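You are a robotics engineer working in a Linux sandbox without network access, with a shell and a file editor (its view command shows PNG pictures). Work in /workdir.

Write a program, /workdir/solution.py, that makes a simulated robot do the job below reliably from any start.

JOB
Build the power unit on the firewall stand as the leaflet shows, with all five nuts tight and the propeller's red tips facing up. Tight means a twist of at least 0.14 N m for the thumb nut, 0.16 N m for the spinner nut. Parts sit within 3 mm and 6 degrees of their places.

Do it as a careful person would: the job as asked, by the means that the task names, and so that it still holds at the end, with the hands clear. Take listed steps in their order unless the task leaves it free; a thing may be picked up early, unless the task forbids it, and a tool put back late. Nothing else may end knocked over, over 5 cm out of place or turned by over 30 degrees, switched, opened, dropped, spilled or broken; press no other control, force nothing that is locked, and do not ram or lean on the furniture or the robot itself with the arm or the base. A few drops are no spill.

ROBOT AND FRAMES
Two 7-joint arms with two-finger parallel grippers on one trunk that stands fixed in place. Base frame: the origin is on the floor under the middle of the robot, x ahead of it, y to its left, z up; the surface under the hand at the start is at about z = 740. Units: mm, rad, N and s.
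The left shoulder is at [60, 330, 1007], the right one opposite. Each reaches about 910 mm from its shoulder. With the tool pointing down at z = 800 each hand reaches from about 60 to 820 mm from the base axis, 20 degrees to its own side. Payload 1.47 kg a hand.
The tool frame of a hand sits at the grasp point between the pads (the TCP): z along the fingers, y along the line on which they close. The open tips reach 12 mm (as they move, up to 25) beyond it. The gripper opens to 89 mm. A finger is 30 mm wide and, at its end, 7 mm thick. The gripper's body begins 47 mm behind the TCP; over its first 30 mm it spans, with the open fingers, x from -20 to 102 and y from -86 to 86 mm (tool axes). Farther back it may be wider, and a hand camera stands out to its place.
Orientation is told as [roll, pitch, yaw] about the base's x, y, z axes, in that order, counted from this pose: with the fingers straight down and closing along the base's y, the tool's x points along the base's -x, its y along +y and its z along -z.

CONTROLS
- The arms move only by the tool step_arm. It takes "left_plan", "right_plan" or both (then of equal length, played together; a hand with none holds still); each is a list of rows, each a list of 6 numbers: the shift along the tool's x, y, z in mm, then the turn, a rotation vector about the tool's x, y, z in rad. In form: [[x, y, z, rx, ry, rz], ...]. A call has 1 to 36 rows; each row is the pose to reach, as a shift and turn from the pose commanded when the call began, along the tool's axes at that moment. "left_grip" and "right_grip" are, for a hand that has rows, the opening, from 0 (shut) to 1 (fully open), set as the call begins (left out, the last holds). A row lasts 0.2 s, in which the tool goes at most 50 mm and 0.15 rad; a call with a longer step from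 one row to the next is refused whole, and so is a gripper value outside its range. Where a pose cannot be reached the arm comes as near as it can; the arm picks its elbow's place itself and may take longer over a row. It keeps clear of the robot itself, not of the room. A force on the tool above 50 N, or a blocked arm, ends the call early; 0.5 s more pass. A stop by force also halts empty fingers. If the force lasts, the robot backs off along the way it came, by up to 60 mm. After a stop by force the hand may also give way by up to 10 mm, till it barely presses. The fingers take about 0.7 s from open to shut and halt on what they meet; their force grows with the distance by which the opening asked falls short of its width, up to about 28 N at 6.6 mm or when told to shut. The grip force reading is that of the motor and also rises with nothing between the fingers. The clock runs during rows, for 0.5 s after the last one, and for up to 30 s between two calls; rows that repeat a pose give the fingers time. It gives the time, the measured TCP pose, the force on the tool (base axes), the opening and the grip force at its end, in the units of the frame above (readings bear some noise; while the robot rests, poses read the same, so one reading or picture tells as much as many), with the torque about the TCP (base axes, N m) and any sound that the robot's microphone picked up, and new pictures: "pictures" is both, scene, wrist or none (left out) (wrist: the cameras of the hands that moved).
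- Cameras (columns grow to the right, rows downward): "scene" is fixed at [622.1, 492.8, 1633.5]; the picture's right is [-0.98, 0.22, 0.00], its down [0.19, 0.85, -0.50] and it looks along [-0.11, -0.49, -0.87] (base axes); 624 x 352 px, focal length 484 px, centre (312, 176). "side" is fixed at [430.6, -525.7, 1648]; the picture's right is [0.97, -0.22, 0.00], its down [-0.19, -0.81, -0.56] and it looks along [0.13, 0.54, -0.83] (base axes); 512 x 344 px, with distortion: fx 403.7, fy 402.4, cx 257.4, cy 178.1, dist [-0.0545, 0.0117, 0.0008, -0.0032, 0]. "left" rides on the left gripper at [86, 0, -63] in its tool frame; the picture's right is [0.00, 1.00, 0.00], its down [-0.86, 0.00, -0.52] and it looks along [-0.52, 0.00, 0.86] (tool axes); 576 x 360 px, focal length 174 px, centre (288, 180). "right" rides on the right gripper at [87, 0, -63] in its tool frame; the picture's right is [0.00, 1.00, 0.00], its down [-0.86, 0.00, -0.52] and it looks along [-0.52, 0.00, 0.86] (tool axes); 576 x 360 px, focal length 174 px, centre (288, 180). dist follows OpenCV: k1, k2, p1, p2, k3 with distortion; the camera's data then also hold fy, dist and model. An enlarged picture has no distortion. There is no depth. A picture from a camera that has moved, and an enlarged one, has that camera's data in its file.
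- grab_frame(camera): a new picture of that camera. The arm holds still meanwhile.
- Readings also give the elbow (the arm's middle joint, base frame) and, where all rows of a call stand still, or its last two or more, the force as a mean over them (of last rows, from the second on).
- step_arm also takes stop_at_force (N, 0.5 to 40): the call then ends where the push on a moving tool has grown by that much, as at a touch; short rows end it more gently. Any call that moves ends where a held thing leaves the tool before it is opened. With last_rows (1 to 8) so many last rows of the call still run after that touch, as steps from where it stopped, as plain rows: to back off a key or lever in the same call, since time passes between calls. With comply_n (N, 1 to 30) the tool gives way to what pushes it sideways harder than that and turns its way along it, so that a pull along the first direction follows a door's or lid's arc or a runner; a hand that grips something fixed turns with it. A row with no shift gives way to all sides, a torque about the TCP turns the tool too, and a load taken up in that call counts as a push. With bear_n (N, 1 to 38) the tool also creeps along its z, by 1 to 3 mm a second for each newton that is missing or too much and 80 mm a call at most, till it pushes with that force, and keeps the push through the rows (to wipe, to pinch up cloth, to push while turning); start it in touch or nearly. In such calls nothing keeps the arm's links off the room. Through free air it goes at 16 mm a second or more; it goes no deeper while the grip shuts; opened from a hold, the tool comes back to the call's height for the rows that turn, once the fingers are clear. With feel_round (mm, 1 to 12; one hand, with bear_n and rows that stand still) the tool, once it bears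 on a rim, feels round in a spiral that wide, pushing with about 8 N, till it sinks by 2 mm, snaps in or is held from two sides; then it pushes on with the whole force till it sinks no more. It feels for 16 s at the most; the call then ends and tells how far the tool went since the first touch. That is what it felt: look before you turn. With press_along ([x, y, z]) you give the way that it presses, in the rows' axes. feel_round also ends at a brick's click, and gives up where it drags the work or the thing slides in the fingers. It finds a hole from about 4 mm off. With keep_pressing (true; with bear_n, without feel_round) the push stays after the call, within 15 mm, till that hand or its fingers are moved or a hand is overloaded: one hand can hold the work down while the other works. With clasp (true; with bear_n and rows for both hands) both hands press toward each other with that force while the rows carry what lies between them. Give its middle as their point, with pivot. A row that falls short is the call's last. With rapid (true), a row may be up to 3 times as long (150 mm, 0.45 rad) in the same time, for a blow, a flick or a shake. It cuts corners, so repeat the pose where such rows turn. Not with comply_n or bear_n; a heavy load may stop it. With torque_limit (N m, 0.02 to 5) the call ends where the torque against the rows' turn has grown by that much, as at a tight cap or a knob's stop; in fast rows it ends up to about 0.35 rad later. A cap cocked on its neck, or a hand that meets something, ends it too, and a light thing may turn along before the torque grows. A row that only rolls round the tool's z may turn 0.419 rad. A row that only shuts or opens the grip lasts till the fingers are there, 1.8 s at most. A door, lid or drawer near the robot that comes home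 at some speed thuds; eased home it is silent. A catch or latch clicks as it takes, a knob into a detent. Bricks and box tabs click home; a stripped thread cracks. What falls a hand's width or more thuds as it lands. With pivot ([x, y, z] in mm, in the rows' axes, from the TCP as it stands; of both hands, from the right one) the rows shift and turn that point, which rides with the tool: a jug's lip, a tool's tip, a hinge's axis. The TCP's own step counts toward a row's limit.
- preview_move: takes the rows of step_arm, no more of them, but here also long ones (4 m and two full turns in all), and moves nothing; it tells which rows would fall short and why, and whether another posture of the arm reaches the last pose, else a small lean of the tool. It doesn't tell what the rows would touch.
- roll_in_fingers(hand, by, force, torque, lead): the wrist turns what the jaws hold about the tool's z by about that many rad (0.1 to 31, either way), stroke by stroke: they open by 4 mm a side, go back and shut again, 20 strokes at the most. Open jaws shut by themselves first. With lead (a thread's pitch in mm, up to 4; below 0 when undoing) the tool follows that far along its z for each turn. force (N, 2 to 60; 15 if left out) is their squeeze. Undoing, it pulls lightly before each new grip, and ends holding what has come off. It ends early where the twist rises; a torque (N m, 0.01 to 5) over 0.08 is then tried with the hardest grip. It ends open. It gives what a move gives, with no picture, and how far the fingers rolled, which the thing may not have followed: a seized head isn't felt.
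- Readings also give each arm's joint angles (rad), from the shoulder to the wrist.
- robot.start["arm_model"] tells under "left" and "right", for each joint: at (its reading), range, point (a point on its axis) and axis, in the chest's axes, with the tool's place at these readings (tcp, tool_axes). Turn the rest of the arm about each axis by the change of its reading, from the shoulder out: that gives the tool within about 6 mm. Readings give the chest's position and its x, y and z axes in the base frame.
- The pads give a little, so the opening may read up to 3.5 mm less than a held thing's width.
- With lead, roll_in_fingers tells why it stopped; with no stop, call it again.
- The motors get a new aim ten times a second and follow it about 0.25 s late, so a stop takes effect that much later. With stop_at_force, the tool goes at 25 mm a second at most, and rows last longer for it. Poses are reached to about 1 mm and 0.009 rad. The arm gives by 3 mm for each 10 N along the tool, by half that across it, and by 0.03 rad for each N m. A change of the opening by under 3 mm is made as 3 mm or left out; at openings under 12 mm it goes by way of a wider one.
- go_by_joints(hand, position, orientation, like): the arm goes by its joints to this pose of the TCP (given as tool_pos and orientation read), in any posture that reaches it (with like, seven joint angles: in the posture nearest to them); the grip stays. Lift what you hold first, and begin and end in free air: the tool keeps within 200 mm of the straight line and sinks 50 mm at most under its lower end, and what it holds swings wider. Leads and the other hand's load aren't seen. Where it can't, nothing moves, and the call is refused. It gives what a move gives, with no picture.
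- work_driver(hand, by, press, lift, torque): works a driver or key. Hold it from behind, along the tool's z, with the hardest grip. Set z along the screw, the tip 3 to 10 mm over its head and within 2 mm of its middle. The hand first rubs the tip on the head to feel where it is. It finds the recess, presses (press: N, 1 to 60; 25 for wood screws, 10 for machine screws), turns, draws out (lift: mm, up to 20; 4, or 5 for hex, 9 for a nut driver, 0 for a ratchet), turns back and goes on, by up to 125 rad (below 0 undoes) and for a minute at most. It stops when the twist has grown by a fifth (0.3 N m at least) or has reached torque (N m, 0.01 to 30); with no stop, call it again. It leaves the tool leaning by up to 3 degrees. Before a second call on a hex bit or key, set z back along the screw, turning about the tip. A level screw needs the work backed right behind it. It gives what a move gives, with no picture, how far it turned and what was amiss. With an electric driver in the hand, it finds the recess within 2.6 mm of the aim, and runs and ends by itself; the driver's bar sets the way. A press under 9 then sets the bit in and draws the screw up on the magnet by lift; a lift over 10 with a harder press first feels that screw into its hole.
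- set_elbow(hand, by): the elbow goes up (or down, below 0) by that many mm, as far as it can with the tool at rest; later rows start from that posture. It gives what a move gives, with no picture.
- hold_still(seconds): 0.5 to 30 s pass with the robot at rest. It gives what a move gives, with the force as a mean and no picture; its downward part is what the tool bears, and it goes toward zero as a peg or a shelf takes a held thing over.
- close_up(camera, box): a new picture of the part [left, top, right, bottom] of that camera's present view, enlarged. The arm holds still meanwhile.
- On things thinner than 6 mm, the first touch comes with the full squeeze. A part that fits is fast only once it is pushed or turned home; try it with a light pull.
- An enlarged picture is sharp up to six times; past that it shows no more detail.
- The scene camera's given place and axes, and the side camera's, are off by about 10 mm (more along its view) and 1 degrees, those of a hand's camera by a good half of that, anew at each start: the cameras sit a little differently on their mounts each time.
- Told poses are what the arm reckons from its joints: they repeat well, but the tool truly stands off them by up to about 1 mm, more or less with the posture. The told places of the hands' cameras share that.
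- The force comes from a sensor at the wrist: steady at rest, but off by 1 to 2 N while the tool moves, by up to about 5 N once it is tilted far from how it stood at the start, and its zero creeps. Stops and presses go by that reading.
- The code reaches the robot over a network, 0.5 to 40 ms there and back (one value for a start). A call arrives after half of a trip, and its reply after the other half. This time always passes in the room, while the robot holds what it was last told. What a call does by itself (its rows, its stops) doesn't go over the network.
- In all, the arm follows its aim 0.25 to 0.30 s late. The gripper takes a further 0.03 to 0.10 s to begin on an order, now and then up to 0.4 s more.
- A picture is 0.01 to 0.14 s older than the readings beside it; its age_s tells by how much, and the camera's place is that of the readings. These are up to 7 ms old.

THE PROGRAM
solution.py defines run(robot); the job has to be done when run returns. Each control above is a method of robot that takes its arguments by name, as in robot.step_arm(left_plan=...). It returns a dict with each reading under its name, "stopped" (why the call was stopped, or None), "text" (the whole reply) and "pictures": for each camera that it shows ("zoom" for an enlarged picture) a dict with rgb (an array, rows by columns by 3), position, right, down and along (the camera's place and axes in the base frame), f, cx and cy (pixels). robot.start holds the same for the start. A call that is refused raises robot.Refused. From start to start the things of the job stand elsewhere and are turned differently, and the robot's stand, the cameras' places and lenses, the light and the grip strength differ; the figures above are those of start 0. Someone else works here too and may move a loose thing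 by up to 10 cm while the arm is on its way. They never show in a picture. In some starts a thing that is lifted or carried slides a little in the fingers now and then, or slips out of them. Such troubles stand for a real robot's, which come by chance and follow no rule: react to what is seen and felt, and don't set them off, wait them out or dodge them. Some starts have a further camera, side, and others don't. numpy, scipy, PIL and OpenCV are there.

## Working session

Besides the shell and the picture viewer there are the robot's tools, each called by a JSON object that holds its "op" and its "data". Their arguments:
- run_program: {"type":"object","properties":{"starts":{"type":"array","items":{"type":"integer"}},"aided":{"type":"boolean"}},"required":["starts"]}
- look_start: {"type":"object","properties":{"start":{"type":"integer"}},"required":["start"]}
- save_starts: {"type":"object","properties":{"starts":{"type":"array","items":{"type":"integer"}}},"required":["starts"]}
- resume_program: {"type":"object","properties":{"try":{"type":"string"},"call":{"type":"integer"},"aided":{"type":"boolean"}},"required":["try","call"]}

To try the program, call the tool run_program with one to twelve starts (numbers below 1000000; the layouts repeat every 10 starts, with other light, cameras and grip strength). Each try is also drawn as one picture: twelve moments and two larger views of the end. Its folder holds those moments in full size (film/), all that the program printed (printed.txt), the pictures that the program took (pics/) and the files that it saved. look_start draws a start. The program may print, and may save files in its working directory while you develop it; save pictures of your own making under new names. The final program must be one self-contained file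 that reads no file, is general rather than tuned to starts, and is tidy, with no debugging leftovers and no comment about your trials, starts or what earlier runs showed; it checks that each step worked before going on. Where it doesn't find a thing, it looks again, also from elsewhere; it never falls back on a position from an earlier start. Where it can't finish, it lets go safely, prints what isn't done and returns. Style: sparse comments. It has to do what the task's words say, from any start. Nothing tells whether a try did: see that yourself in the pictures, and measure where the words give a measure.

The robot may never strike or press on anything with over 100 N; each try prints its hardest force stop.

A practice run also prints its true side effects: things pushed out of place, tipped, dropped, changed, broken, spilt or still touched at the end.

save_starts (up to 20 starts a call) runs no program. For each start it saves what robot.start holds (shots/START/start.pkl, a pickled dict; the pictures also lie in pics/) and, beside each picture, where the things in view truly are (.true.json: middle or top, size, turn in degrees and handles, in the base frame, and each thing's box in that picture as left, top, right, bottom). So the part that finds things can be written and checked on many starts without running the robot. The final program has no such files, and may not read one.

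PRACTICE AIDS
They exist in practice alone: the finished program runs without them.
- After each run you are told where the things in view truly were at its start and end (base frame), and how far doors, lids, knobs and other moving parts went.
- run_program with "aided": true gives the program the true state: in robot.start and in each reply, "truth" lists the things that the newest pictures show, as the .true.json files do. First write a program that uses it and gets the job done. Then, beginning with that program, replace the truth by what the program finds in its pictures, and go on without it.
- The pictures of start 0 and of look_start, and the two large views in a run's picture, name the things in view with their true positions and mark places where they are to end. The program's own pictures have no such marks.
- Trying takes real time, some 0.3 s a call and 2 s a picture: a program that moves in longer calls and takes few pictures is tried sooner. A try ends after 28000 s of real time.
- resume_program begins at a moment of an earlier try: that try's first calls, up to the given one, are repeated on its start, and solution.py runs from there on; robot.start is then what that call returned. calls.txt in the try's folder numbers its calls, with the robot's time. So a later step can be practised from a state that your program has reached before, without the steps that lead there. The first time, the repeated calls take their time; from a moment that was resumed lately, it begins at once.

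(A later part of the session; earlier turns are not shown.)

View /workdir/runs/028_start126/film.png

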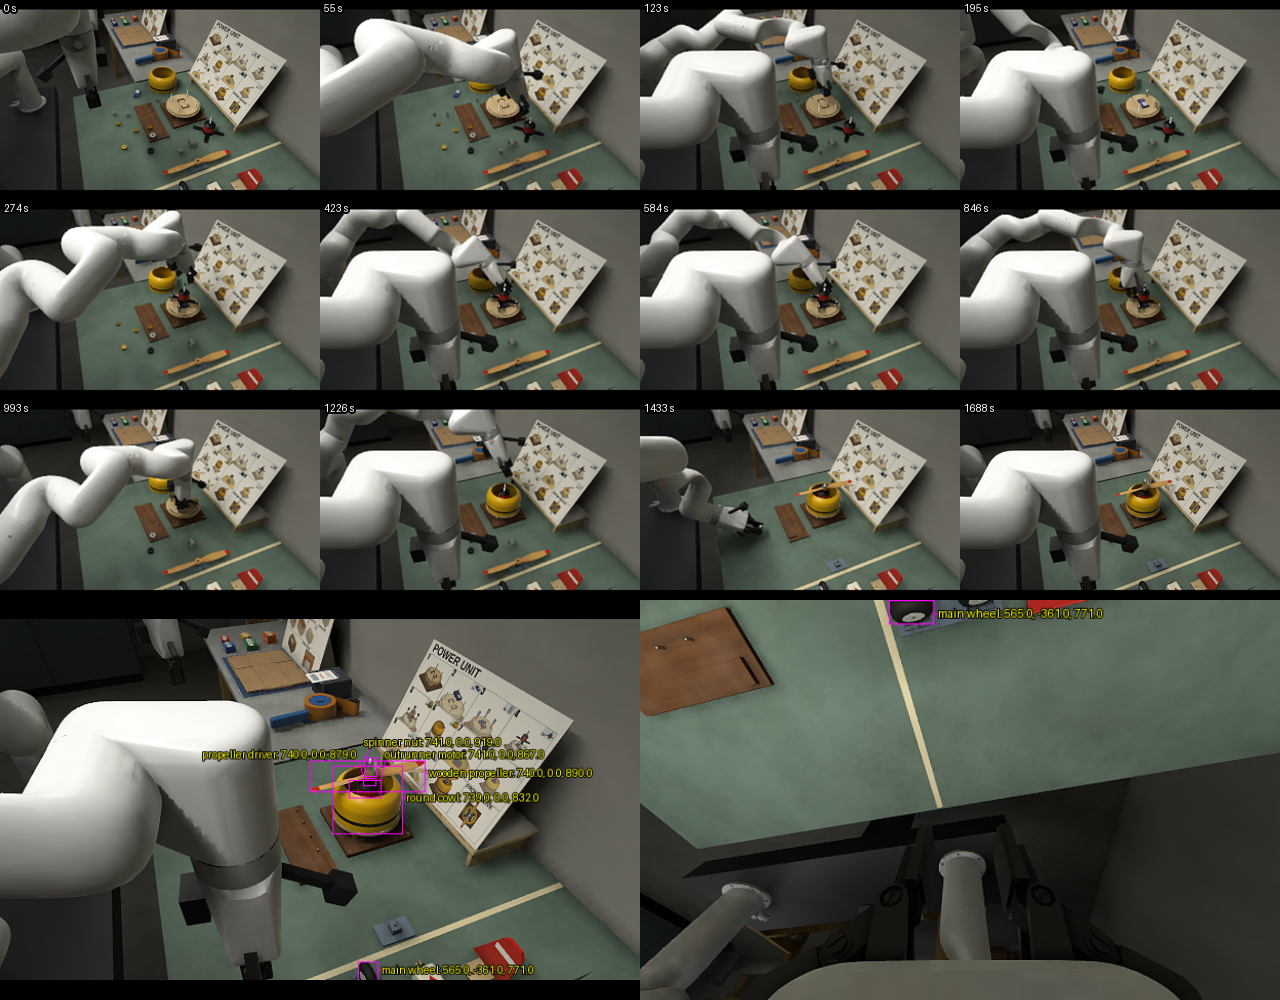

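```bash
cd /workdir/runs/028_start126; awk '$2>270 && $2<1160' calls.txt | awk '{d=$2-p; p=$2; printf "%s:%s(%.1f)%s ", $1,$2,d,($4=="step_arm"?"":"["$4"]")} END{print ""}' | fold -w 220; cd /workdir/dev; cat p2_hand.py | sed -n 1,166p; cat dbg.py
```

```text
185:270.8(270.8) 186:270.9(0.1)[close_up] 187:273.7(2.8) 188:276.0(2.3)[go_by_joints] 189:277.0(1.0) 190:279.4(2.4)[go_by_joints] 191:280.4(1.0) 192:280.4(0.0)[close_up] 193:281.4(1.0) 194:283.8(2.4) 195:284.7(0.9) 196:2
86.7(2.0) 197:288.2(1.5) 198:289.6(1.4)[go_by_joints] 199:290.8(1.2) 200:290.9(0.1)[close_up] 201:292.4(1.5) 202:293.4(1.0) 203:295.5(2.1) 204:296.4(0.9) 205:297.6(1.2) 206:301.4(3.8) 207:302.7(1.3)[go_by_joints] 208:305
.9(3.2) 209:308.1(2.2) 210:309.0(0.9) 211:310.0(1.0) 212:311.0(1.0) 213:313.3(2.3) 214:314.5(1.2) 215:316.6(2.1) 216:319.0(2.4) 217:320.0(1.0) 218:322.2(2.2) 219:324.5(2.3) 220:325.5(1.0) 221:327.6(2.1) 222:330.2(2.6) 22
3:331.1(0.9) 224:333.4(2.3) 225:335.9(2.5) 226:336.9(1.0) 227:339.0(2.1) 228:341.4(2.4) 229:342.4(1.0) 230:344.5(2.1) 231:346.9(2.4) 232:347.9(1.0) 233:350.0(2.1) 234:352.4(2.4) 235:353.4(1.0) 236:355.5(2.1) 237:357.9(2.
4) 238:358.9(1.0) 239:361.0(2.1) 240:363.4(2.4) 241:364.4(1.0) 242:366.5(2.1) 243:368.9(2.4) 244:369.9(1.0) 245:372.0(2.1) 246:374.4(2.4) 247:375.4(1.0) 248:377.5(2.1) 249:379.9(2.4) 250:380.9(1.0) 251:383.0(2.1) 252:385
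.4(2.4) 253:386.4(1.0) 254:388.5(2.1) 255:390.9(2.4) 256:391.9(1.0) 257:394.0(2.1) 258:396.4(2.4) 259:397.4(1.0) 260:399.5(2.1) 261:401.9(2.4) 262:402.9(1.0) 263:405.0(2.1) 264:408.3(3.3) 265:410.0(1.7) 266:412.2(2.2) 26
7:414.6(2.4) 268:415.5(0.9) 269:417.7(2.2) 270:420.3(2.6) 271:421.2(0.9) 272:423.4(2.2) 273:425.8(2.4) 274:427.3(1.5) 275:429.4(2.1) 276:432.6(3.2) 277:434.3(1.7) 278:436.5(2.2) 279:438.8(2.3) 280:439.8(1.0) 281:442.0(2.
2) 282:444.5(2.5) 283:445.5(1.0) 284:447.7(2.2) 285:450.0(2.3) 286:451.0(1.0) 287:453.2(2.2) 288:455.7(2.5) 289:456.7(1.0) 290:458.9(2.2) 291:461.3(2.4) 292:462.3(1.0) 293:464.5(2.2) 294:466.8(2.3) 295:467.8(1.0) 296:470
.0(2.2) 297:472.3(2.3) 298:473.3(1.0) 299:475.5(2.2) 300:477.8(2.3) 301:478.8(1.0) 302:481.0(2.2) 303:483.3(2.3) 304:484.3(1.0) 305:486.5(2.2) 306:488.8(2.3) 307:489.8(1.0) 308:492.0(2.2) 309:494.3(2.3) 310:495.7(1.4) 31
1:497.9(2.2) 312:500.4(2.5) 313:501.4(1.0) 314:503.7(2.3) 315:506.9(3.2) 316:508.6(1.7) 317:510.8(2.2) 318:513.4(2.6) 319:515.3(1.9) 320:517.4(2.1) 321:519.9(2.5) 322:520.9(1.0) 323:523.0(2.1) 324:525.4(2.4) 325:526.4(1.
0) 326:528.5(2.1) 327:530.9(2.4) 328:531.9(1.0) 329:534.0(2.1) 330:536.4(2.4) 331:537.3(0.9) 332:539.5(2.2) 333:541.9(2.4) 334:542.8(0.9) 335:545.0(2.2) 336:547.4(2.4) 337:548.3(0.9) 338:550.5(2.2) 339:553.2(2.7) 340:554
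.5(1.3) 341:556.7(2.2) 342:559.1(2.4) 343:560.0(0.9) 344:562.2(2.2) 345:564.6(2.4) 346:565.5(0.9) 347:567.7(2.2) 348:570.1(2.4) 349:571.0(0.9) 350:573.2(2.2) 351:575.6(2.4) 352:576.5(0.9) 353:578.7(2.2) 354:581.1(2.4) 35
5:582.0(0.9) 356:584.0(2.0) 357:588.0(4.0) 358:589.0(1.0) 359:591.0(2.0) 360:594.9(3.9) 361:595.9(1.0) 362:598.1(2.2) 363:600.4(2.3) 364:601.8(1.4) 365:604.0(2.2) 366:606.0(2.0) 367:606.9(0.9) 368:608.9(2.0) 369:609.8(0.
9) 370:612.6(2.8) 371:615.7(3.1)[go_by_joints] 372:616.6(0.9) 373:619.6(3.0)[go_by_joints] 374:620.5(0.9) 375:620.6(0.1)[close_up] 376:621.6(1.0) 377:624.0(2.4) 378:624.9(0.9) 379:626.9(2.0) 380:628.3(1.4) 381:631.9(3.6)
[go_by_joints] 382:633.2(1.3) 383:633.2(0.0)[close_up] 384:634.8(1.6) 385:636.9(2.1) 386:637.9(1.0) 387:639.0(1.1) 388:642.9(3.9) 389:644.5(1.6)[go_by_joints] 390:645.7(1.2) 391:647.9(2.2) 392:648.9(1.0) 393:649.8(0.9) 3
94:650.8(1.0) 395:653.1(2.3) 396:654.1(1.0) 397:656.3(2.2) 398:658.9(2.6) 399:659.9(1.0) 400:662.0(2.1) 401:665.5(3.5) 402:666.5(1.0) 403:668.2(1.7) 404:673.3(5.1) 405:674.3(1.0) 406:676.5(2.2) 407:678.9(2.4) 408:679.9(1
.0) 409:682.0(2.1) 410:684.0(2.0) 411:685.4(1.4) 412:687.4(2.0) 413:688.5(1.1) 414:692.7(4.2) 415:695.1(2.4)[go_by_joints] 416:696.1(1.0) 417:698.0(1.9)[go_by_joints] 418:699.0(1.0) 419:699.0(0.0)[close_up] 420:700.0(1.0
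) 421:702.4(2.4) 422:703.5(1.1) 423:705.5(2.0) 424:708.4(2.9)[go_by_joints] 425:709.5(1.1) 426:709.6(0.1)[close_up] 427:711.1(1.5) 428:712.1(1.0) 429:714.5(2.4) 430:715.4(0.9) 431:716.6(1.2) 432:718.9(2.3) 433:720.7(1.8)
[go_by_joints] 434:721.8(1.1) 435:724.0(2.2) 436:724.9(0.9) 437:725.9(1.0) 438:727.4(1.5) 439:731.3(3.9) 440:732.3(1.0) 441:735.9(3.6) 442:739.7(3.8) 443:740.6(0.9) 444:744.2(3.6) 445:748.1(3.9) 446:749.1(1.0) 447:752.6(
3.5) 448:756.4(3.8) 449:757.4(1.0) 450:760.9(3.5) 451:765.1(4.2) 452:766.1(1.0) 453:769.6(3.5) 454:774.2(4.6) 455:775.1(0.9) 456:778.7(3.6) 457:783.7(5.0) 458:785.2(1.5) 459:788.7(3.5) 460:792.5(3.8) 461:793.5(1.0) 462:7
97.0(3.5) 463:800.8(3.8) 464:801.8(1.0) 465:805.3(3.5) 466:810.7(5.4) 467:811.7(1.0) 468:815.2(3.5) 469:819.0(3.8) 470:820.1(1.1) 471:823.7(3.6) 472:827.9(4.2) 473:829.0(1.1) 474:832.6(3.6) 475:837.4(4.8) 476:838.3(0.9) 
477:841.9(3.6) 478:845.6(3.7) 479:846.6(1.0) 480:850.2(3.6) 481:854.5(4.3) 482:855.5(1.0) 483:859.1(3.6) 484:863.6(4.5) 485:864.6(1.0) 486:868.2(3.6) 487:871.9(3.7) 488:872.9(1.0) 489:876.5(3.6) 490:880.2(3.7) 491:881.2(
1.0) 492:884.8(3.6) 493:888.5(3.7) 494:889.5(1.0) 495:893.1(3.6) 496:896.8(3.7) 497:897.8(1.0) 498:901.4(3.6) 499:905.3(3.9) 500:906.3(1.0) 501:909.9(3.6) 502:911.3(1.4) 503:912.3(1.0) 504:913.4(1.1) 505:914.8(1.4) 506:9
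15.7(0.9) 507:916.9(1.2) 508:918.2(1.3) 509:919.2(1.0) 510:920.3(1.1) 511:923.3(3.0) 512:924.3(1.0) 513:926.6(2.3) 514:929.8(3.2) 515:930.8(1.0) 516:933.1(2.3) 517:934.1(1.0) 518:937.2(3.1) 519:939.6(2.4)[go_by_joints] 5
20:940.6(1.0) 521:943.0(2.4)[go_by_joints] 522:944.0(1.0) 523:944.0(0.0)[close_up] 524:945.0(1.0) 525:947.4(2.4) 526:948.3(0.9) 527:950.3(2.0) 528:952.6(2.3)[go_by_joints] 529:953.6(1.0) 530:953.6(0.0)[close_up] 531:955.
1(1.5) 532:956.0(0.9) 533:958.2(2.2) 534:959.2(1.0) 535:960.3(1.1) 536:963.1(2.8) 537:964.9(1.8)[go_by_joints] 538:965.8(0.9) 539:968.0(2.2) 540:969.0(1.0) 541:969.9(0.9) 542:970.9(1.0) 543:975.5(4.6) 544:977.2(1.7) 545:
980.8(3.6) 546:984.6(3.8) 547:985.6(1.0) 548:989.2(3.6) 549:992.9(3.7) 550:993.9(1.0) 551:997.5(3.6) 552:1001.2(3.7) 553:1002.2(1.0) 554:1005.8(3.6) 555:1009.5(3.7) 556:1010.5(1.0) 557:1014.0(3.5) 558:1017.8(3.8) 559:101
8.8(1.0) 560:1022.4(3.6) 561:1026.1(3.7) 562:1027.1(1.0) 563:1030.6(3.5) 564:1034.4(3.8) 565:1035.4(1.0) 566:1039.0(3.6) 567:1042.7(3.7) 568:1043.7(1.0) 569:1047.2(3.5) 570:1051.0(3.8) 571:1052.4(1.4) 572:1056.0(3.6) 573
:1059.7(3.7) 574:1060.7(1.0) 575:1064.3(3.6) 576:1068.0(3.7) 577:1069.0(1.0) 578:1072.6(3.6) 579:1076.3(3.7) 580:1077.3(1.0) 581:1080.8(3.5) 582:1084.8(4.0) 583:1085.8(1.0) 584:1089.4(3.6) 585:1093.1(3.7) 586:1094.1(1.0)
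 587:1097.7(3.6) 588:1101.4(3.7) 589:1102.4(1.0) 590:1106.0(3.6) 591:1109.7(3.7) 592:1110.7(1.0) 593:1114.3(3.6) 594:1118.4(4.1) 595:1119.4(1.0) 596:1123.0(3.6) 597:1126.7(3.7) 598:1127.7(1.0) 599:1131.3(3.6) 600:1135.0(
3.7) 601:1136.0(1.0) 602:1139.6(3.6) 603:1143.8(4.2) 604:1145.2(1.4) 605:1148.8(3.6) 606:1152.9(4.1) 607:1153.8(0.9) 608:1157.0(3.2) 609:1158.7(1.7) 610:1159.7(1.0) 


# ---------------------------------------------------------------- the hands

FULL_OPEN = 89.0
GENTLY = {"pace": 4, "stop_at_force": 12}


def tip_depth(opening):
    """How far the fingertips stand out beyond the TCP."""
    return np.sqrt(55.0 ** 2 - (opening / 2 - 9.0) ** 2) - 30.0


class Arm:
    """The kinematics of one arm."""

    def __init__(self, start, name):
        model, chest = start["arm_model"][name], np.array(start["chest position"])
        self.side = 1 if name == "left" else -1
        self.home, self.limits = np.array(model["at"]), np.array(model["range"]).T
        self.pivots, self.ways = np.array(model["point"]) + chest, unit(np.array(model["axis"]))
        self.tool = np.array(model["tcp"]) + chest, np.array(model["tool_axes"]).T
        self.shoulder = self.pivots[0]
        self.parking = self.shoulder + [330, 60 * self.side, 20]

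    def frames(self, joints):
        """The TCP, the tool's axes, and a point on each joint's axis with its direction."""
        axes, origin, pivots, ways = np.eye(3), np.zeros(3), [], []
        for pivot, way, turn in zip(self.pivots, self.ways, rot(self.ways * (joints - self.home)[:, None])):
            pivots.append(axes @ pivot + origin)
            ways.append(axes @ way)
            axes = axes @ turn
            origin = pivots[-1] - axes @ pivot
        return axes @ self.tool[0] + origin, axes @ self.tool[1], np.array(pivots), np.array(ways)

    def outward(self, point):
        """The yaw at which the camera is on the far side of point and the wrist's roll is centred."""
        return bearing(point - self.shoulder) + self.side * np.pi

    def solve(self, pose, joints=None):
        """The joints for a pose, nearest to those given or else with the elbow up; None if out of reach."""
        goal, free = tool_axes(*pose[3:]), np.ones(7)
        if np.linalg.norm(pose[:3] - 246.7 * goal[:, 2] - self.shoulder) > 722:
            return None
        if joints is None:
            free[2] = 0.0
            turn = wrap(pose[3] - self.outward(pose[:3]))
            joints = np.array([-self.side * bearing(pose[:3] - self.shoulder), 0.1, 0, 1.7, 0, 1.2, self.side * turn])
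        for _ in range(20):
            tcp, axes, pivots, ways = self.frames(joints)
            error = np.r_[(pose[:3] - tcp) / 300, rotvec(goal @ axes.T)]
            if np.abs(error).max() < 1e-3:
                return joints
            slopes = np.vstack([np.cross(ways, tcp - pivots).T / 300, ways.T]) * free
            step = slopes.T @ np.linalg.solve(slopes @ slopes.T + 1e-4 * np.eye(6), error)
            joints = np.clip(joints + step * min(1.0, 0.35 / np.abs(step).max()), *self.limits)
        return None

    def slack(self, joints, wrist):
        """How far the arm is from being stretched, straight at the wrist or at a joint's end, roughly in mm."""
        ends = min((joints - self.limits[0]).min(), (self.limits[1] - joints).min(), joints[5] - 0.08)
        return min(646.0 - np.linalg.norm(wrist - self.shoulder), 150 * (ends - 0.05))


class Hand(Arm):
    """An arm with its gripper and camera. A pose is x, y, z, yaw and lean."""

    def __init__(self, robot, name):
        super().__init__(robot.start, name)
        self.robot, self.name = robot, name
        self.mount, self.stand = np.zeros(6), None
        self.read(robot.start)
        self.lens = View(robot.start["pictures"][name], self.mount)
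        self.lens_place = self.axes.T @ (self.lens.told_eye - self.tcp)
        self.lens_axes = self.axes.T @ self.lens.told_axes

    def read(self, reply):
        self.reply, self.stopped = reply, reply["stopped"]
        self.tcp = np.array(self.reading("tool_pos"), float)
        self.axes = Rotation.from_euler("xyz", self.reading("orientation")).as_matrix() @ STRAIGHT_DOWN
        lean = np.arctan2(self.axes[2, 0], -self.axes[2, 2])
        self.pose = np.r_[self.tcp, bearing(self.axes[:, 1]) - np.pi / 2, lean]
        self.aim = self.tcp, self.axes
        self.joints = np.array(self.reading("joint angles"))
        self.opening = self.reading("opening")
        self.force = np.array(self.reading("force"), float)

    @property
    def lost_hold(self):
        return "left the tool" in (self.stopped or "")

    def reading(self, what):
        return self.reply[f"{self.name}_{what}"]

    def step(self, rows, opening=None, **options):
        """Plays rows. The first is split if it turns far, as after a swing that ended halfway."""
        count = int(np.linalg.norm(rows[0][3:]) / 0.145) + 1
        rows = [rows[0] * i / count for i in range(1, count)] + rows
        options[self.name + "_plan"] = [row.tolist() for row in rows]
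        if opening is not None:
            options[self.name + "_grip"] = float(np.clip(opening / FULL_OPEN, 0, 1))
        self.read(self.robot.step_arm(**options))

    def play(self, poses, opening=None, loaded=False, **options):
        """Rows count from the measured pose, which evens out the arm's errors, but under load from its last aim."""
        tcp, axes = self.aim if loaded else (self.tcp, self.axes)
        self.step([np.r_[axes.T @ (pose[:3] - tcp), rotvec(axes.T @ tool_axes(*pose[3:]))] for pose in poses],
                  opening, **options)
        if not self.stopped:
            self.aim = poses[-1][:3], tool_axes(*poses[-1][3:])

    def move(self, goal, opening=None, pace=42.0, **options):
        """Goes along a straight line, pace mm a row, with yaw and lean changing evenly."""
        way = goal - self.pose
        way[3] = wrap(way[3])
        count = int(np.ceil(max(np.linalg.norm(way[:3]) / pace, np.linalg.norm(way[3:]) / 0.135, 1)))
        poses = [self.pose + way * (i + 1) / count for i in range(count)]
        for first in range(0, count, 24):
            rows = poses[first:first + 24]
            self.play(rows + rows[-1:], opening, **options)
            if self.stopped:
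                break

    def shift(self, by, opening=None, **options):
        self.move(self.pose + np.r_[by, 0, 0], opening, **options)

    def grip(self, opening):
        aim = self.aim
        self.step([np.zeros(6)], opening)
        self.aim = aim

    def swing(self, joints, splits=2):
        """Goes by the joints; in halves where the whole way is refused."""
        tcp, axes, _, _ = self.frames(joints)
        angles = Rotation.from_matrix(axes @ STRAIGHT_DOWN).as_euler("xyz")
        try:
            self.read(self.robot.go_by_joints(hand=self.name, position=tcp.tolist(), orientation=angles.tolist(),
                                              like=joints.tolist()))
        except self.robot.Refused:
            say("refused", self.joints, joints)  #DBG
            if not splits:
                raise
            self.swing((self.joints + joints) / 2, splits - 1)
            if not self.stopped:
                self.swing(joints, splits - 1)

    def look(self, point=None, width=None):
        """A picture from the hand's camera, enlarged so that its height spans width around point."""
        if point is None:
            return View(self.robot.grab_frame(camera=self.name)["pictures"][self.name], self.mount, self.lens.gains)
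        lens = self.lens
        lens.told_eye = self.tcp + self.axes @ self.lens_place
        lens.told_axes = self.axes @ self.lens_axes
        lens.remount(self.mount)
        half = lens.size / 2 / np.clip(lens.size[1] / (width * lens.scale(point)), 1.02, 6.0)
        middle = np.clip(lens.project(point), half, lens.size - half)
        box = [float(x) for x in np.r_[middle - half, middle + half]]
        return View(self.robot.close_up(camera=self.name, box=box)["pictures"]["zoom"], self.mount, self.lens.gains)

    def panorama(self):
        """The view ahead of the fingers, put together from four enlarged pictures."""
        width, height = self.lens.size / 3
        tiles = [[self.robot.close_up(camera=self.name, box=[x * width, y * height, (x + 1) * width, (y + 1) * height])
                  ["pictures"]["zoom"] for x in (0.5, 1.5)] for y in (0, 1)]
        rgb = np.vstack([np.hstack([tile["rgb"] for tile in row]) for row in tiles])
        return View(dict(tiles[0][0], rgb=rgb), self.mount, self.lens.gains)
import pickle as _pk, time as _tm, traceback as _tb
np.set_printoptions(precision=2, suppress=True, linewidth=170)
NOTES = []
_T0 = _tm.time()
PARTNAMES = ('speed controller', 'standoff', 'outrunner motor', 'round cowl', 'propeller driver', 'wooden propeller', 'propeller washer', 'thumb nut', 'spinner nut')
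class Spy:
    def __init__(s, robot):
        s.r = robot; s.start = robot.start; s.Refused = robot.Refused; s.n = 0; s.t = robot.start.get('time_s', 0); s.truth = None; s.calls = []; s.seen = {}
        global SPY; SPY = s
    def __getattr__(s, name):
        def call(**k):
            r = getattr(s.r, name)(**k); s.n += 1; s.t = r.get('time_s', s.t)
            if r.get('truth'):
                s.truth = r['truth']
                for t in things():
                    if t['name'] not in PARTNAMES:
                        old = s.seen.setdefault(t['name'], [])
                        if not any(np.abs(np.subtract(t['centre'], c)).max() < 2.5 for c in old):
                            if old and min(apart(t['centre'], c) for c in old) < 40: say('MOVED', t['name'], t['centre'], old)
                            old.append(t['centre'])
            if 'sound' in r.get('text', ''): say('SOUND', [l for l in r['text'].split('\n') if 'sound' in l])
            s.calls.append((name, {a: (b if not a.endswith('plan') else (len(b), np.round(b[-1], 3))) for a, b in k.items()}, {a: b for a, b in r.items() if a not in ('pictures', 'truth')}))
            return r
        return call
def note(tag, view, **k):
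    NOTES.append(dict(tag=tag, n=SPY.n, png=cv2.imencode('.png', view.rgb)[1], f=view.f, gains=view.gains, cx=view.centre[0] + .5, cy=view.centre[1] + .5, position=view.told_eye,
                      right=view.told_axes[:, 0], down=view.told_axes[:, 1], along=view.told_axes[:, 2],
                      mount=np.r_[view.told_axes.T @ (view.eye - view.told_eye), rotvec(view.told_axes.T @ view.axes)], **k))
LOG = []
def log(*a):
    LOG.append(f'[{SPY.n} {SPY.t:.0f}s] ' + ' '.join(str(round(float(x), 2) if isinstance(x, (float, np.floating)) else x) for x in a))
    if QUIET == 0: __builtins_print(LOG[-1])
say = log
QUIET = 1
__builtins_print = print
def print(*a):
    log('PRINT', *a); __builtins_print(f'[{SPY.n}]', *a)
def flush():
    say('real', _tm.time() - _T0)
    _pk.dump(NOTES, open('notes.pkl', 'wb')); _pk.dump(SPY.calls, open('calls.pkl', 'wb')); open('log.txt', 'w').write('\n'.join(LOG) + '\n')
def things():
    T = SPY.truth or []
    return T['things'] if isinstance(T, dict) else T
def true_near(part):
    T = [q for q in true_parts(things()) if q.kind == part.kind]
    return min(T, key=lambda q: np.linalg.norm(q.middle - part.middle)) if T else None
def true_error(part):
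    q = true_near(part)
    return '' if q is None else f'ERR {np.round(part.middle - q.middle, 1)} t{q.true_tilt}' + (f' y{np.degrees(wrap(part.yaw - q.yaw, SYMMETRY[part.kind])):.0f}' if part.kind in SYMMETRY else '')
def true_pose(part):
    q = true_near(part)
    return '' if q is None else f'{q.middle} y{np.degrees(q.yaw):.0f}'
def report_survey(job, wanted):
    say('survey', len(job.parts), 'of', len(wanted), ' '.join(f'{p.kind[:4]}{"L" * int(p.lying)}{p.score * 100:.0f}({p.middle[0]:.0f},{p.middle[1]:.0f},{p.foot[2]:.0f})' for p in job.holders + job.parts))
def true_parts(things):
    K = {'speed controller': 'controller', 'standoff': 'standoff', 'outrunner motor': 'motor', 'round cowl': 'cowl', 'propeller driver': 'driver', 'wooden propeller': 'propeller',
         'propeller washer': 'washer', 'thumb nut': 'nut', 'spinner nut': 'spinner', 'peg board': 'board'}
    out = []
    for t in things:
        k = K.get(t['name'])
        if k is None or any(p.kind == k and apart(p.middle, t['centre']) < 3 for p in out): continue
        lying = t['tilt'] > 45
        yaw = np.radians(t['yaw'] + {'propeller': 90, 'board': 90, 'controller': -90}.get(k, 0))
        p = Part(k, at_height(t['centre'], t['foot_top_z'][0]), yaw, np.radians(t['tilt']) * lying); out.append(p); p.true_tilt = t['tilt']
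        if lying or t['tilt'] > 1: p.foot = np.array(t['centre']) - p.axes[:, 2] * p.height / 2
    return out
UNDO = False
def note_tight(job, hand, turns, axis):
    nut = job.built[-1]
    hand.look(nut.middle, 50); say("tight after", turns, axis - nut.foot, true_pose(nut))
def probe(job, hand, sweep, axis, seat):
    nut = job.built[-1]
    note("nut", hand.look(nut.middle, 50)); say("snug", true_pose(nut), true_pose(Part('propeller', nut.foot)) if nut.kind == 'spinner' else '')
    if not UNDO: return
    P = [lifted(p, axis) for p in sweep[:15]]
    hand.play(P[2::2] + P[-1:], loaded=True); hand.play(P[-1:] * 2, loaded=True); zero = hand.reading("ft_torque")[2]
    hand.grip(0.0); T = []
    fine = [q for a, b in zip(P[::-1], P[-2::-1]) for q in ((a + b) / 2, b)]
    for q in fine:
        hand.play([q] * 2, loaded=True); T.append(zero - hand.reading("ft_torque")[2])
    job.unclasp(hand); hand.look(nut.middle, 50); say("undo", np.array(T), true_pose(nut))
    job.tighten(hand, sweep, axis, seat.tight)
    hand.look(nut.middle, 50); say("again", true_pose(nut), true_pose(Part('propeller', nut.foot)) if nut.kind == 'spinner' else '')
```

```bash
cd /workdir; grep -h "tight after" runs/*/log.txt | awk '{print $5}' | sort -n | tr '\n' ' '; echo; grep -h "tight after" runs/02*/log.txt runs/01[6-9]*/log.txt | head -40 | cut -c1-150; cat dev/x11.py; cat dev/mkres.py | head -30; grep -n "def stud" -A8 dev/p6_cell.py dev/p3_stand.py; grep -n "def sight" -A22 dev/p6_cell.py dev/p7_grip.py; grep -n "def repeats" -B8 -A8 dev/p7_grip.py dev/p6_cell.py; grep -n "NUT_Z\b" dev/p3_stand.py dev/p4_world.py dev/p1_core.py
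```

```text
0.07 0.08 0.08 0.09 0.09 0.09 0.09 0.09 0.1 0.1 0.1 0.14 0.15 0.16 0.16 0.16 0.17 0.17 0.18 0.18 0.23 0.24 0.24 0.29 0.31 0.38 0.59 2.28 2.61 5.34 5.64 5.81 5.83 5.83 5.84 5.84 5.85 5.86 5.94 5.98 6.01 6.01 6.02 6.02 6.02 6.02 6.02 6.02 6.02 6.02 6.03 6.04 6.04 6.04 6.04 6.05 6.06 6.06 6.06 6.06 6.06 6.07 6.07 6.07 6.08 6.08 6.08 6.08 6.08 6.09 6.09 6.09 6.09 6.1 6.1 6.1 6.1 6.1 6.1 6.1 6.1 6.11 6.11 6.11 6.11 6.11 6.12 6.12 6.12 6.13 6.14 6.14 6.14 6.15 6.16 6.17 6.18 6.18 6.18 6.19 6.2 6.21 6.21 6.21 6.22 6.22 6.22 6.23 6.23 6.23 6.23 6.24 6.25 6.25 6.26 6.28 6.28 6.29 6.3 6.32 6.33 6.35 6.43 6.43 6.43 6.48 6.49 6.5 6.51 6.55 6.56 6.6 6.61 6.61 6.61 6.64 6.64 6.67 6.77 6.84 6.89 6.95 7.14 7.29 7.46 7.48 7.51 7.53 7.57 7.6 7.78 8.05 9.15 13.4 
[540 822s] tight after 5.84 [-0.18  0.18 -0.  ] [732.  -8. 830.] y-223
[706 1140s] tight after 6.6 [ 0.72  0.97 -0.  ] [732. -92. 830.] y-261
[319 531s] tight after 5.85 [ 0.29 -1.11 -0.  ] [732.  -7. 830.] y3
[460 809s] tight after 6.07 [1.56 1.31 0.  ] [732. -92. 830.] y-66
[350 584s] tight after 6.84 [ 0.65  0.12 -0.01] [732.  42. 830.] y-227
[400 643s] tight after 0.23 [ 0.65  0.12 -0.01] [732.  42. 830.] y-225
[541 931s] tight after 6.35 [ 0.63 -1.2  -0.  ] [732. -42. 830.] y-204
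[591 994s] tight after 0.38 [ 0.63 -1.2  -0.  ] [732. -42. 830.] y-204
[691 1227s] tight after 6.02 [ 0.45 -0.09 -0.  ] [648.  42. 830.] y2
[741 1287s] tight after 0.16 [ 0.45 -0.09 -0.  ] [648.  42. 830.] y1
[859 1569s] tight after 6.08 [ 0.12 -0.04  0.  ] [648. -42. 830.] y-31
[909 1628s] tight after 0.15 [ 0.12 -0.04  0.  ] [648. -42. 830.] y-30
[1107 2019s] tight after 6.11 [ 0.53  0.27 -0.  ] [691.   -1.  918.5] y-152
[1157 2077s] tight after 0.09 [ 0.53  0.27 -0.  ] [691.   -1.  918.5] y-154
[420 657s] tight after 6.56 [1.97 0.43 0.  ] [782.  43. 830.] y-51
[469 715s] tight after 0.14 [ 1.72  0.39 -0.  ] [782.  43. 830.] y-51
[875 1466s] tight after 0.59 [-0.08 -0.09 -0.  ] [782. -42. 830.] y-100
[978 1638s] tight after 2.61 [ 0.09 -0.34 -0.  ] [782. -42. 830.] y-101
[1079 1877s] tight after 6.11 [ 1.32 -0.22  0.  ] [698.  43. 830.] y-113
[1129 1935s] tight after 0.09 [ 1.32 -0.22  0.  ] [698.  43. 830.] y-115
[1257 2223s] tight after 6.23 [-0.45 -1.18  0.  ] [698. -42. 830.] y1
[1307 2283s] tight after 0.16 [-0.45 -1.18  0.  ] [698. -42. 830.] y2
[1504 2673s] tight after 6.22 [ 1.72  0.03 -0.  ] [740.    0.  918.5] y-144
[1554 2735s] tight after 0.29 [ 1.72  0.03 -0.  ] [740.    0.  918.5] y-144
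[388 649s] tight after 5.83 [ 0.31 -0.69 -0.  ] [732.  -7. 830.] y-215
[438 709s] tight after 0.1 [ 0.31 -0.69 -0.  ] [732.  -7. 830.] y-211
[604 1041s] tight after 6.61 [ 0.72  0.89 -0.  ] [732. -92. 830.] y-266
[654 1103s] tight after 0.17 [ 0.72  0.89 -0.  ] [732. -92. 830.] y-258
[757 1354s] tight after 6.12 [ 1.18 -0.05 -0.01] [648.  -7. 830.] y-155
[807 1413s] tight after 0.07 [ 1.18 -0.05 -0.01] [648.  -7. 830.] y-158
[908 1658s] tight after 6.02 [0.26 0.49 0.  ] [648. -92. 830.] y-134
[958 1719s] tight after 0.09 [0.26 0.49 0.  ] [648. -92. 830.] y-134
[1144 2100s] tight after 6.13 [ 1.46 -0.52 -0.  ] [691.  -49.  918.5] y-174
[1194 2163s] tight after 0.17 [ 1.46 -0.52 -0.  ] [691.  -49.  918.5] y-175
[414 654s] tight after 6.64 [ 2.08  0.45 -0.01] [782.  42. 830.] y48
[460 707s] tight after 0.1 [ 2.08  0.45 -0.01] [782.  42. 830.] y50
[648 1055s] tight after 6.61 [-0.07  0.26 -0.  ] [782. -42. 830.] y27
[694 1109s] tight after 0.18 [-0.07  0.26 -0.  ] [782. -42. 830.] y26
[796 1348s] tight after 6.01 [ 0.87 -0.15  0.  ] [698.  42. 830.] y-144
[846 1406s] tight after 0.1 [ 0.87 -0.15  0.  ] [698.  42. 830.] y-144

ARM_MODEL = {'left': {'at': [1.48178, -0.64158, -0.82589, 2.04413, -0.45728, 1.56713, -2.37382], 'range': [[-3.05433, 3.05433], [-2.02458, 2.05949], [-3.05433, 3.05433], [-0.05236, 3.15905], [-3.05433, 3.05433], [-1.65806, 3.10669], [-3.05433, 3.05433]], 'point': [[60.0, 330.0, 0.0], [60.0, 330.0, 0.0], [44.4, 504.6, 234.7], [85.4, 479.7, 256.0], [355.5, 265.9, 324.2], [355.5, 265.9, 324.2], [410.3, 213.3, 227.2]], 'axis': [[0.0, 0.0, -1.0], [0.996, 0.0888, 0.0], [0.0532, -0.5961, -0.8012], [0.6229, 0.6469, -0.4399], [-0.7189, 0.6951, 0.0041], [0.6951, 0.7189, 0.0017], [-0.0009, -0.0015, 1.0]], 'slides': [False, False, False, False, False, False, False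], 'tcp': [410.4, 213.5, 77.4], 'tool_axes': [[-1.0, 0.0008, -0.0009], [0.0008, 1.0, 0.0015], [0.0009, 0.0015, -1.0]]}, 'right': {'at': [0.53215, -0.07662, 0.00279, 1.95494, -0.00105, 1.26257, -2.60787], 'range': [[-3.05433, 3.05433], [-2.02458, 2.05949], [-3.05433, 3.05433], [-0.05236, 3.15905], [-3.05433, 3.05433], [-1.65806, 3.10669], [-3.05433, 3.05433]], 'point': [[60.0, -330.0, 0.0], [60.0, -330.0, 0.0], [40.7, -341.4, 292.1], [85.7, -314.7, 296.2], [386.7, -136.3, 266.3], [386.7, -136.3, 266.3], [452.2, -97.6, 169.4]], 'axis': [[0.0, 0.0, 1.0], [-0.5074, 0.8617, 0.0], [-0.0659, -0.0388, 0.9971], [-0.5098, 0.8603, -0.0002], [0.82, 0.4858, -0.3027], [-0.5101, 0.8601, -0.0011], [0.0012, -0.0006, -1.0]], 'slides': [False, False, False, False, False, False, False], 'tcp': [452.4, -97.7, 19.6], 'tool_axes': [[-1.0, -0.0015, -0.0012], [-0.0015, 1.0, -0.0006], [0.0012, -0.0006, -1.0]]}}
STATE = {'left': {'mount': [-4.798961231950786, 6.917558598324809, 0.5848296554035789, 0.0003816848215496809, 0.012599492256431298, -0.0019852125529672537], 'stand': [689.7456390631421, -0.31187785079164493, -3.1736602244549324e-05, -8.845571986213218e-05], 'gains': [1.2753254175186157, 1.2724950313568115, 1.323421597480774]}, 'right': {'mount': [-2.9262807368065107, 7.553655737758598, -7.454581365337078, 0.0035139452919557695, 0.006279568273057098, -0.011238323395296231], 'stand': [689.1785572500629, 0.19522445999040083, -2.3704728503026156e-06, 0.0001811300832784752], 'gains': [1.040310263633728, 1.0553287267684937, 1.0981500148773193]}}
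def main(robot):
    global ATTEMPTS
    ATTEMPTS = 4
    pictures = {h: robot.grab_frame(camera=h)["pictures"][h] for h in STATE}
    robot.start = dict(robot.hold_still(seconds=0.5), arm_model=ARM_MODEL, pictures=pictures)
    job = Job(robot)
    for hand in job.hands:
        s = STATE[hand.name]; hand.mount, hand.stand, hand.lens.gains = (np.array(s[k]) for k in ("mount", "stand", "gains"))
    job.stand = job.hands[0].stand
    job.survey(job.wanted())
    ATTEMPTS = 2
    job.persist(SEATS[0], job.mount, SEATS[0])
# usage: mkres.py RUN NBUILT DONE -> x_res.py
from off import *
run,nb,done=sys.argv[1],int(sys.argv[2]),int(sys.argv[3]); N=notes(run); s=int(run.split('start')[1])%10
H={d['hand']:d for d in N if d['tag']=='pano'}
st=pickle.load(open(f'/workdir/shots/{s}/start.pkl','rb'))
open('x_res.py','w').write(f'''
ARM_MODEL = {json.loads(json.dumps(st["arm_model"],default=lambda a:np.asarray(a).tolist()))!r}
STATE = { {h:dict(mount=d['mount'].tolist(),stand=d['stand'].tolist(),gains=d['gains'].tolist()) for h,d in H.items()}!r}
def main(robot):
    global ATTEMPTS
    ATTEMPTS = 4
    pictures = {{h: robot.grab_frame(camera=h)["pictures"][h] for h in STATE}}
    robot.start = dict(robot.hold_still(seconds=0.5), arm_model=ARM_MODEL, pictures=pictures)
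    job = Job(robot)
    for hand in job.hands:
        s = STATE[hand.name]; hand.mount, hand.stand, hand.lens.gains = (np.array(s[k]) for k in ("mount", "stand", "gains"))
    job.stand = job.hands[0].stand
    job.built = [job.seated(seat) for seat in SEATS[:{nb}]]; job.done = {done}
    job.survey(job.wanted())
    for seat in SEATS[job.done:]:
        job.persist(seat, job.mount, seat)
    print("built"); job.withdraw()
''')
dev/p6_cell.py:31:    def stud(self, index, z):
dev/p6_cell.py-32-        return self.on_stand(*STUD_CIRCLE * heading(np.pi / 4 + index * np.pi / 2)[:2], z)
dev/p6_cell.py-33-
dev/p6_cell.py-34-    def solids(self, but=None):
dev/p6_cell.py-35-        fixed = [Solid(self.stand, (3000, 3000), 0, TABLE), Solid(self.stand, 72, 0, WALL_Z),
dev/p6_cell.py-36-                 Solid(self.stand, 81, LIP_Z - 6, LIP_Z)]
dev/p6_cell.py-37-        fixed += [Solid(self.stud(i, 0), 4.5, 0, STUD_Z) for i in range(4)]
dev/p6_cell.py-38-        fixed += [Solid(self.on_stand(x, y, 0), half, 0, top, self.stand[3]) for x, y, *half, top in FITTINGS]
dev/p6_cell.py-39-        things = self.parts + self.holders + self.built
dev/p7_grip.py:235:    def sight(self, hand, part, within):
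dev/p7_grip.py-236-        """Measures a part anew from where the hand is; gives its likeness and the picture."""
dev/p7_grip.py-237-        view = hand.look(part.middle, part.frame + within)
dev/p7_grip.py-238-        score = part.locate(view, within, steps=8)
dev/p7_grip.py-239-        if part.kind == "propeller":
dev/p7_grip.py-240-            part.follow_blades(hand.look())
dev/p7_grip.py-241-        return score, view
dev/p7_grip.py-242-
dev/p7_grip.py-243-    def rests_otherwise(self, part, view, score):
dev/p7_grip.py-244-        """Whether the picture fits the part better when it is tipped or turned otherwise; if so, takes that pose."""
dev/p7_grip.py-245-        guesses = self.guesses(part.kind, view, part.middle, []) if part.kind in ("controller", "spinner") else []
dev/p7_grip.py-246-        likeness, rival = max(guesses, key=lambda guess: guess[0], default=(0, None))
dev/p7_grip.py-247-        if likeness < max(score + 0.03, 0.55) or np.abs(rival.axes - part.axes).max() < 0.3:
dev/p7_grip.py-248-            return False
dev/p7_grip.py-249-        say("otherwise", part.kind, score, likeness, rival.middle, rival.yaw, rival.tilt, true_error(rival))  #DBG
dev/p7_grip.py-250-        part.foot, part.axes = rival.foot, rival.axes
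dev/p7_grip.py-251-        return True
dev/p7_grip.py-252-
dev/p7_grip.py-253-    def take(self, grip):
dev/p7_grip.py-254-        """Picks the part up; gives False instead if it turns out to rest so that it needs another grip."""
dev/p7_grip.py-255-        hand, part, (yaw, lean) = grip.hand, grip.part, grip.start[3:]
dev/p7_grip.py-256-        self.use(hand)
dev/p7_grip.py-257-        self.remember(hand, grip.start)
dev/p7_grip.py-125-class Handler(Looker):
dev/p7_grip.py-126-    def __init__(self, robot):
dev/p7_grip.py-127-        super().__init__(robot)
dev/p7_grip.py-128-        self.held, self.tried = None, {hand: np.zeros((0, 5)) for hand in self.hands}
dev/p7_grip.py-129-
dev/p7_grip.py-130-    def remember(self, hand, pose):
dev/p7_grip.py-131-        self.tried[hand] = np.vstack([self.tried[hand], pose])
dev/p7_grip.py-132-
dev/p7_grip.py:133:    def repeats(self, hand, pose):
dev/p7_grip.py-134-        """How often the hand has gripped in much the same way at the same place."""
dev/p7_grip.py-135-        change = self.tried[hand] - pose
dev/p7_grip.py-136-        change[:, 3] = wrap(change[:, 3])
dev/p7_grip.py-137-        return np.all(np.abs(change) < [12, 12, 12, 0.5, 0.12], axis=1).sum()
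dev/p7_grip.py-138-
dev/p7_grip.py-139-    def ease(self, hand, pose, back, opening, solids):
dev/p7_grip.py-140-        """How comfortably the hand gets from back mm away to a pose; None if it does not."""
dev/p7_grip.py-141-        shape = hand_shape(opening)
dev/p1_core.py:14:PLATE_Z, LIP_Z, WALL_Z, STUD_Z, MOTOR_Z, NUT_Z = 752.0, 788.0, 796.0, 836.0, 821.0, 824.0
```

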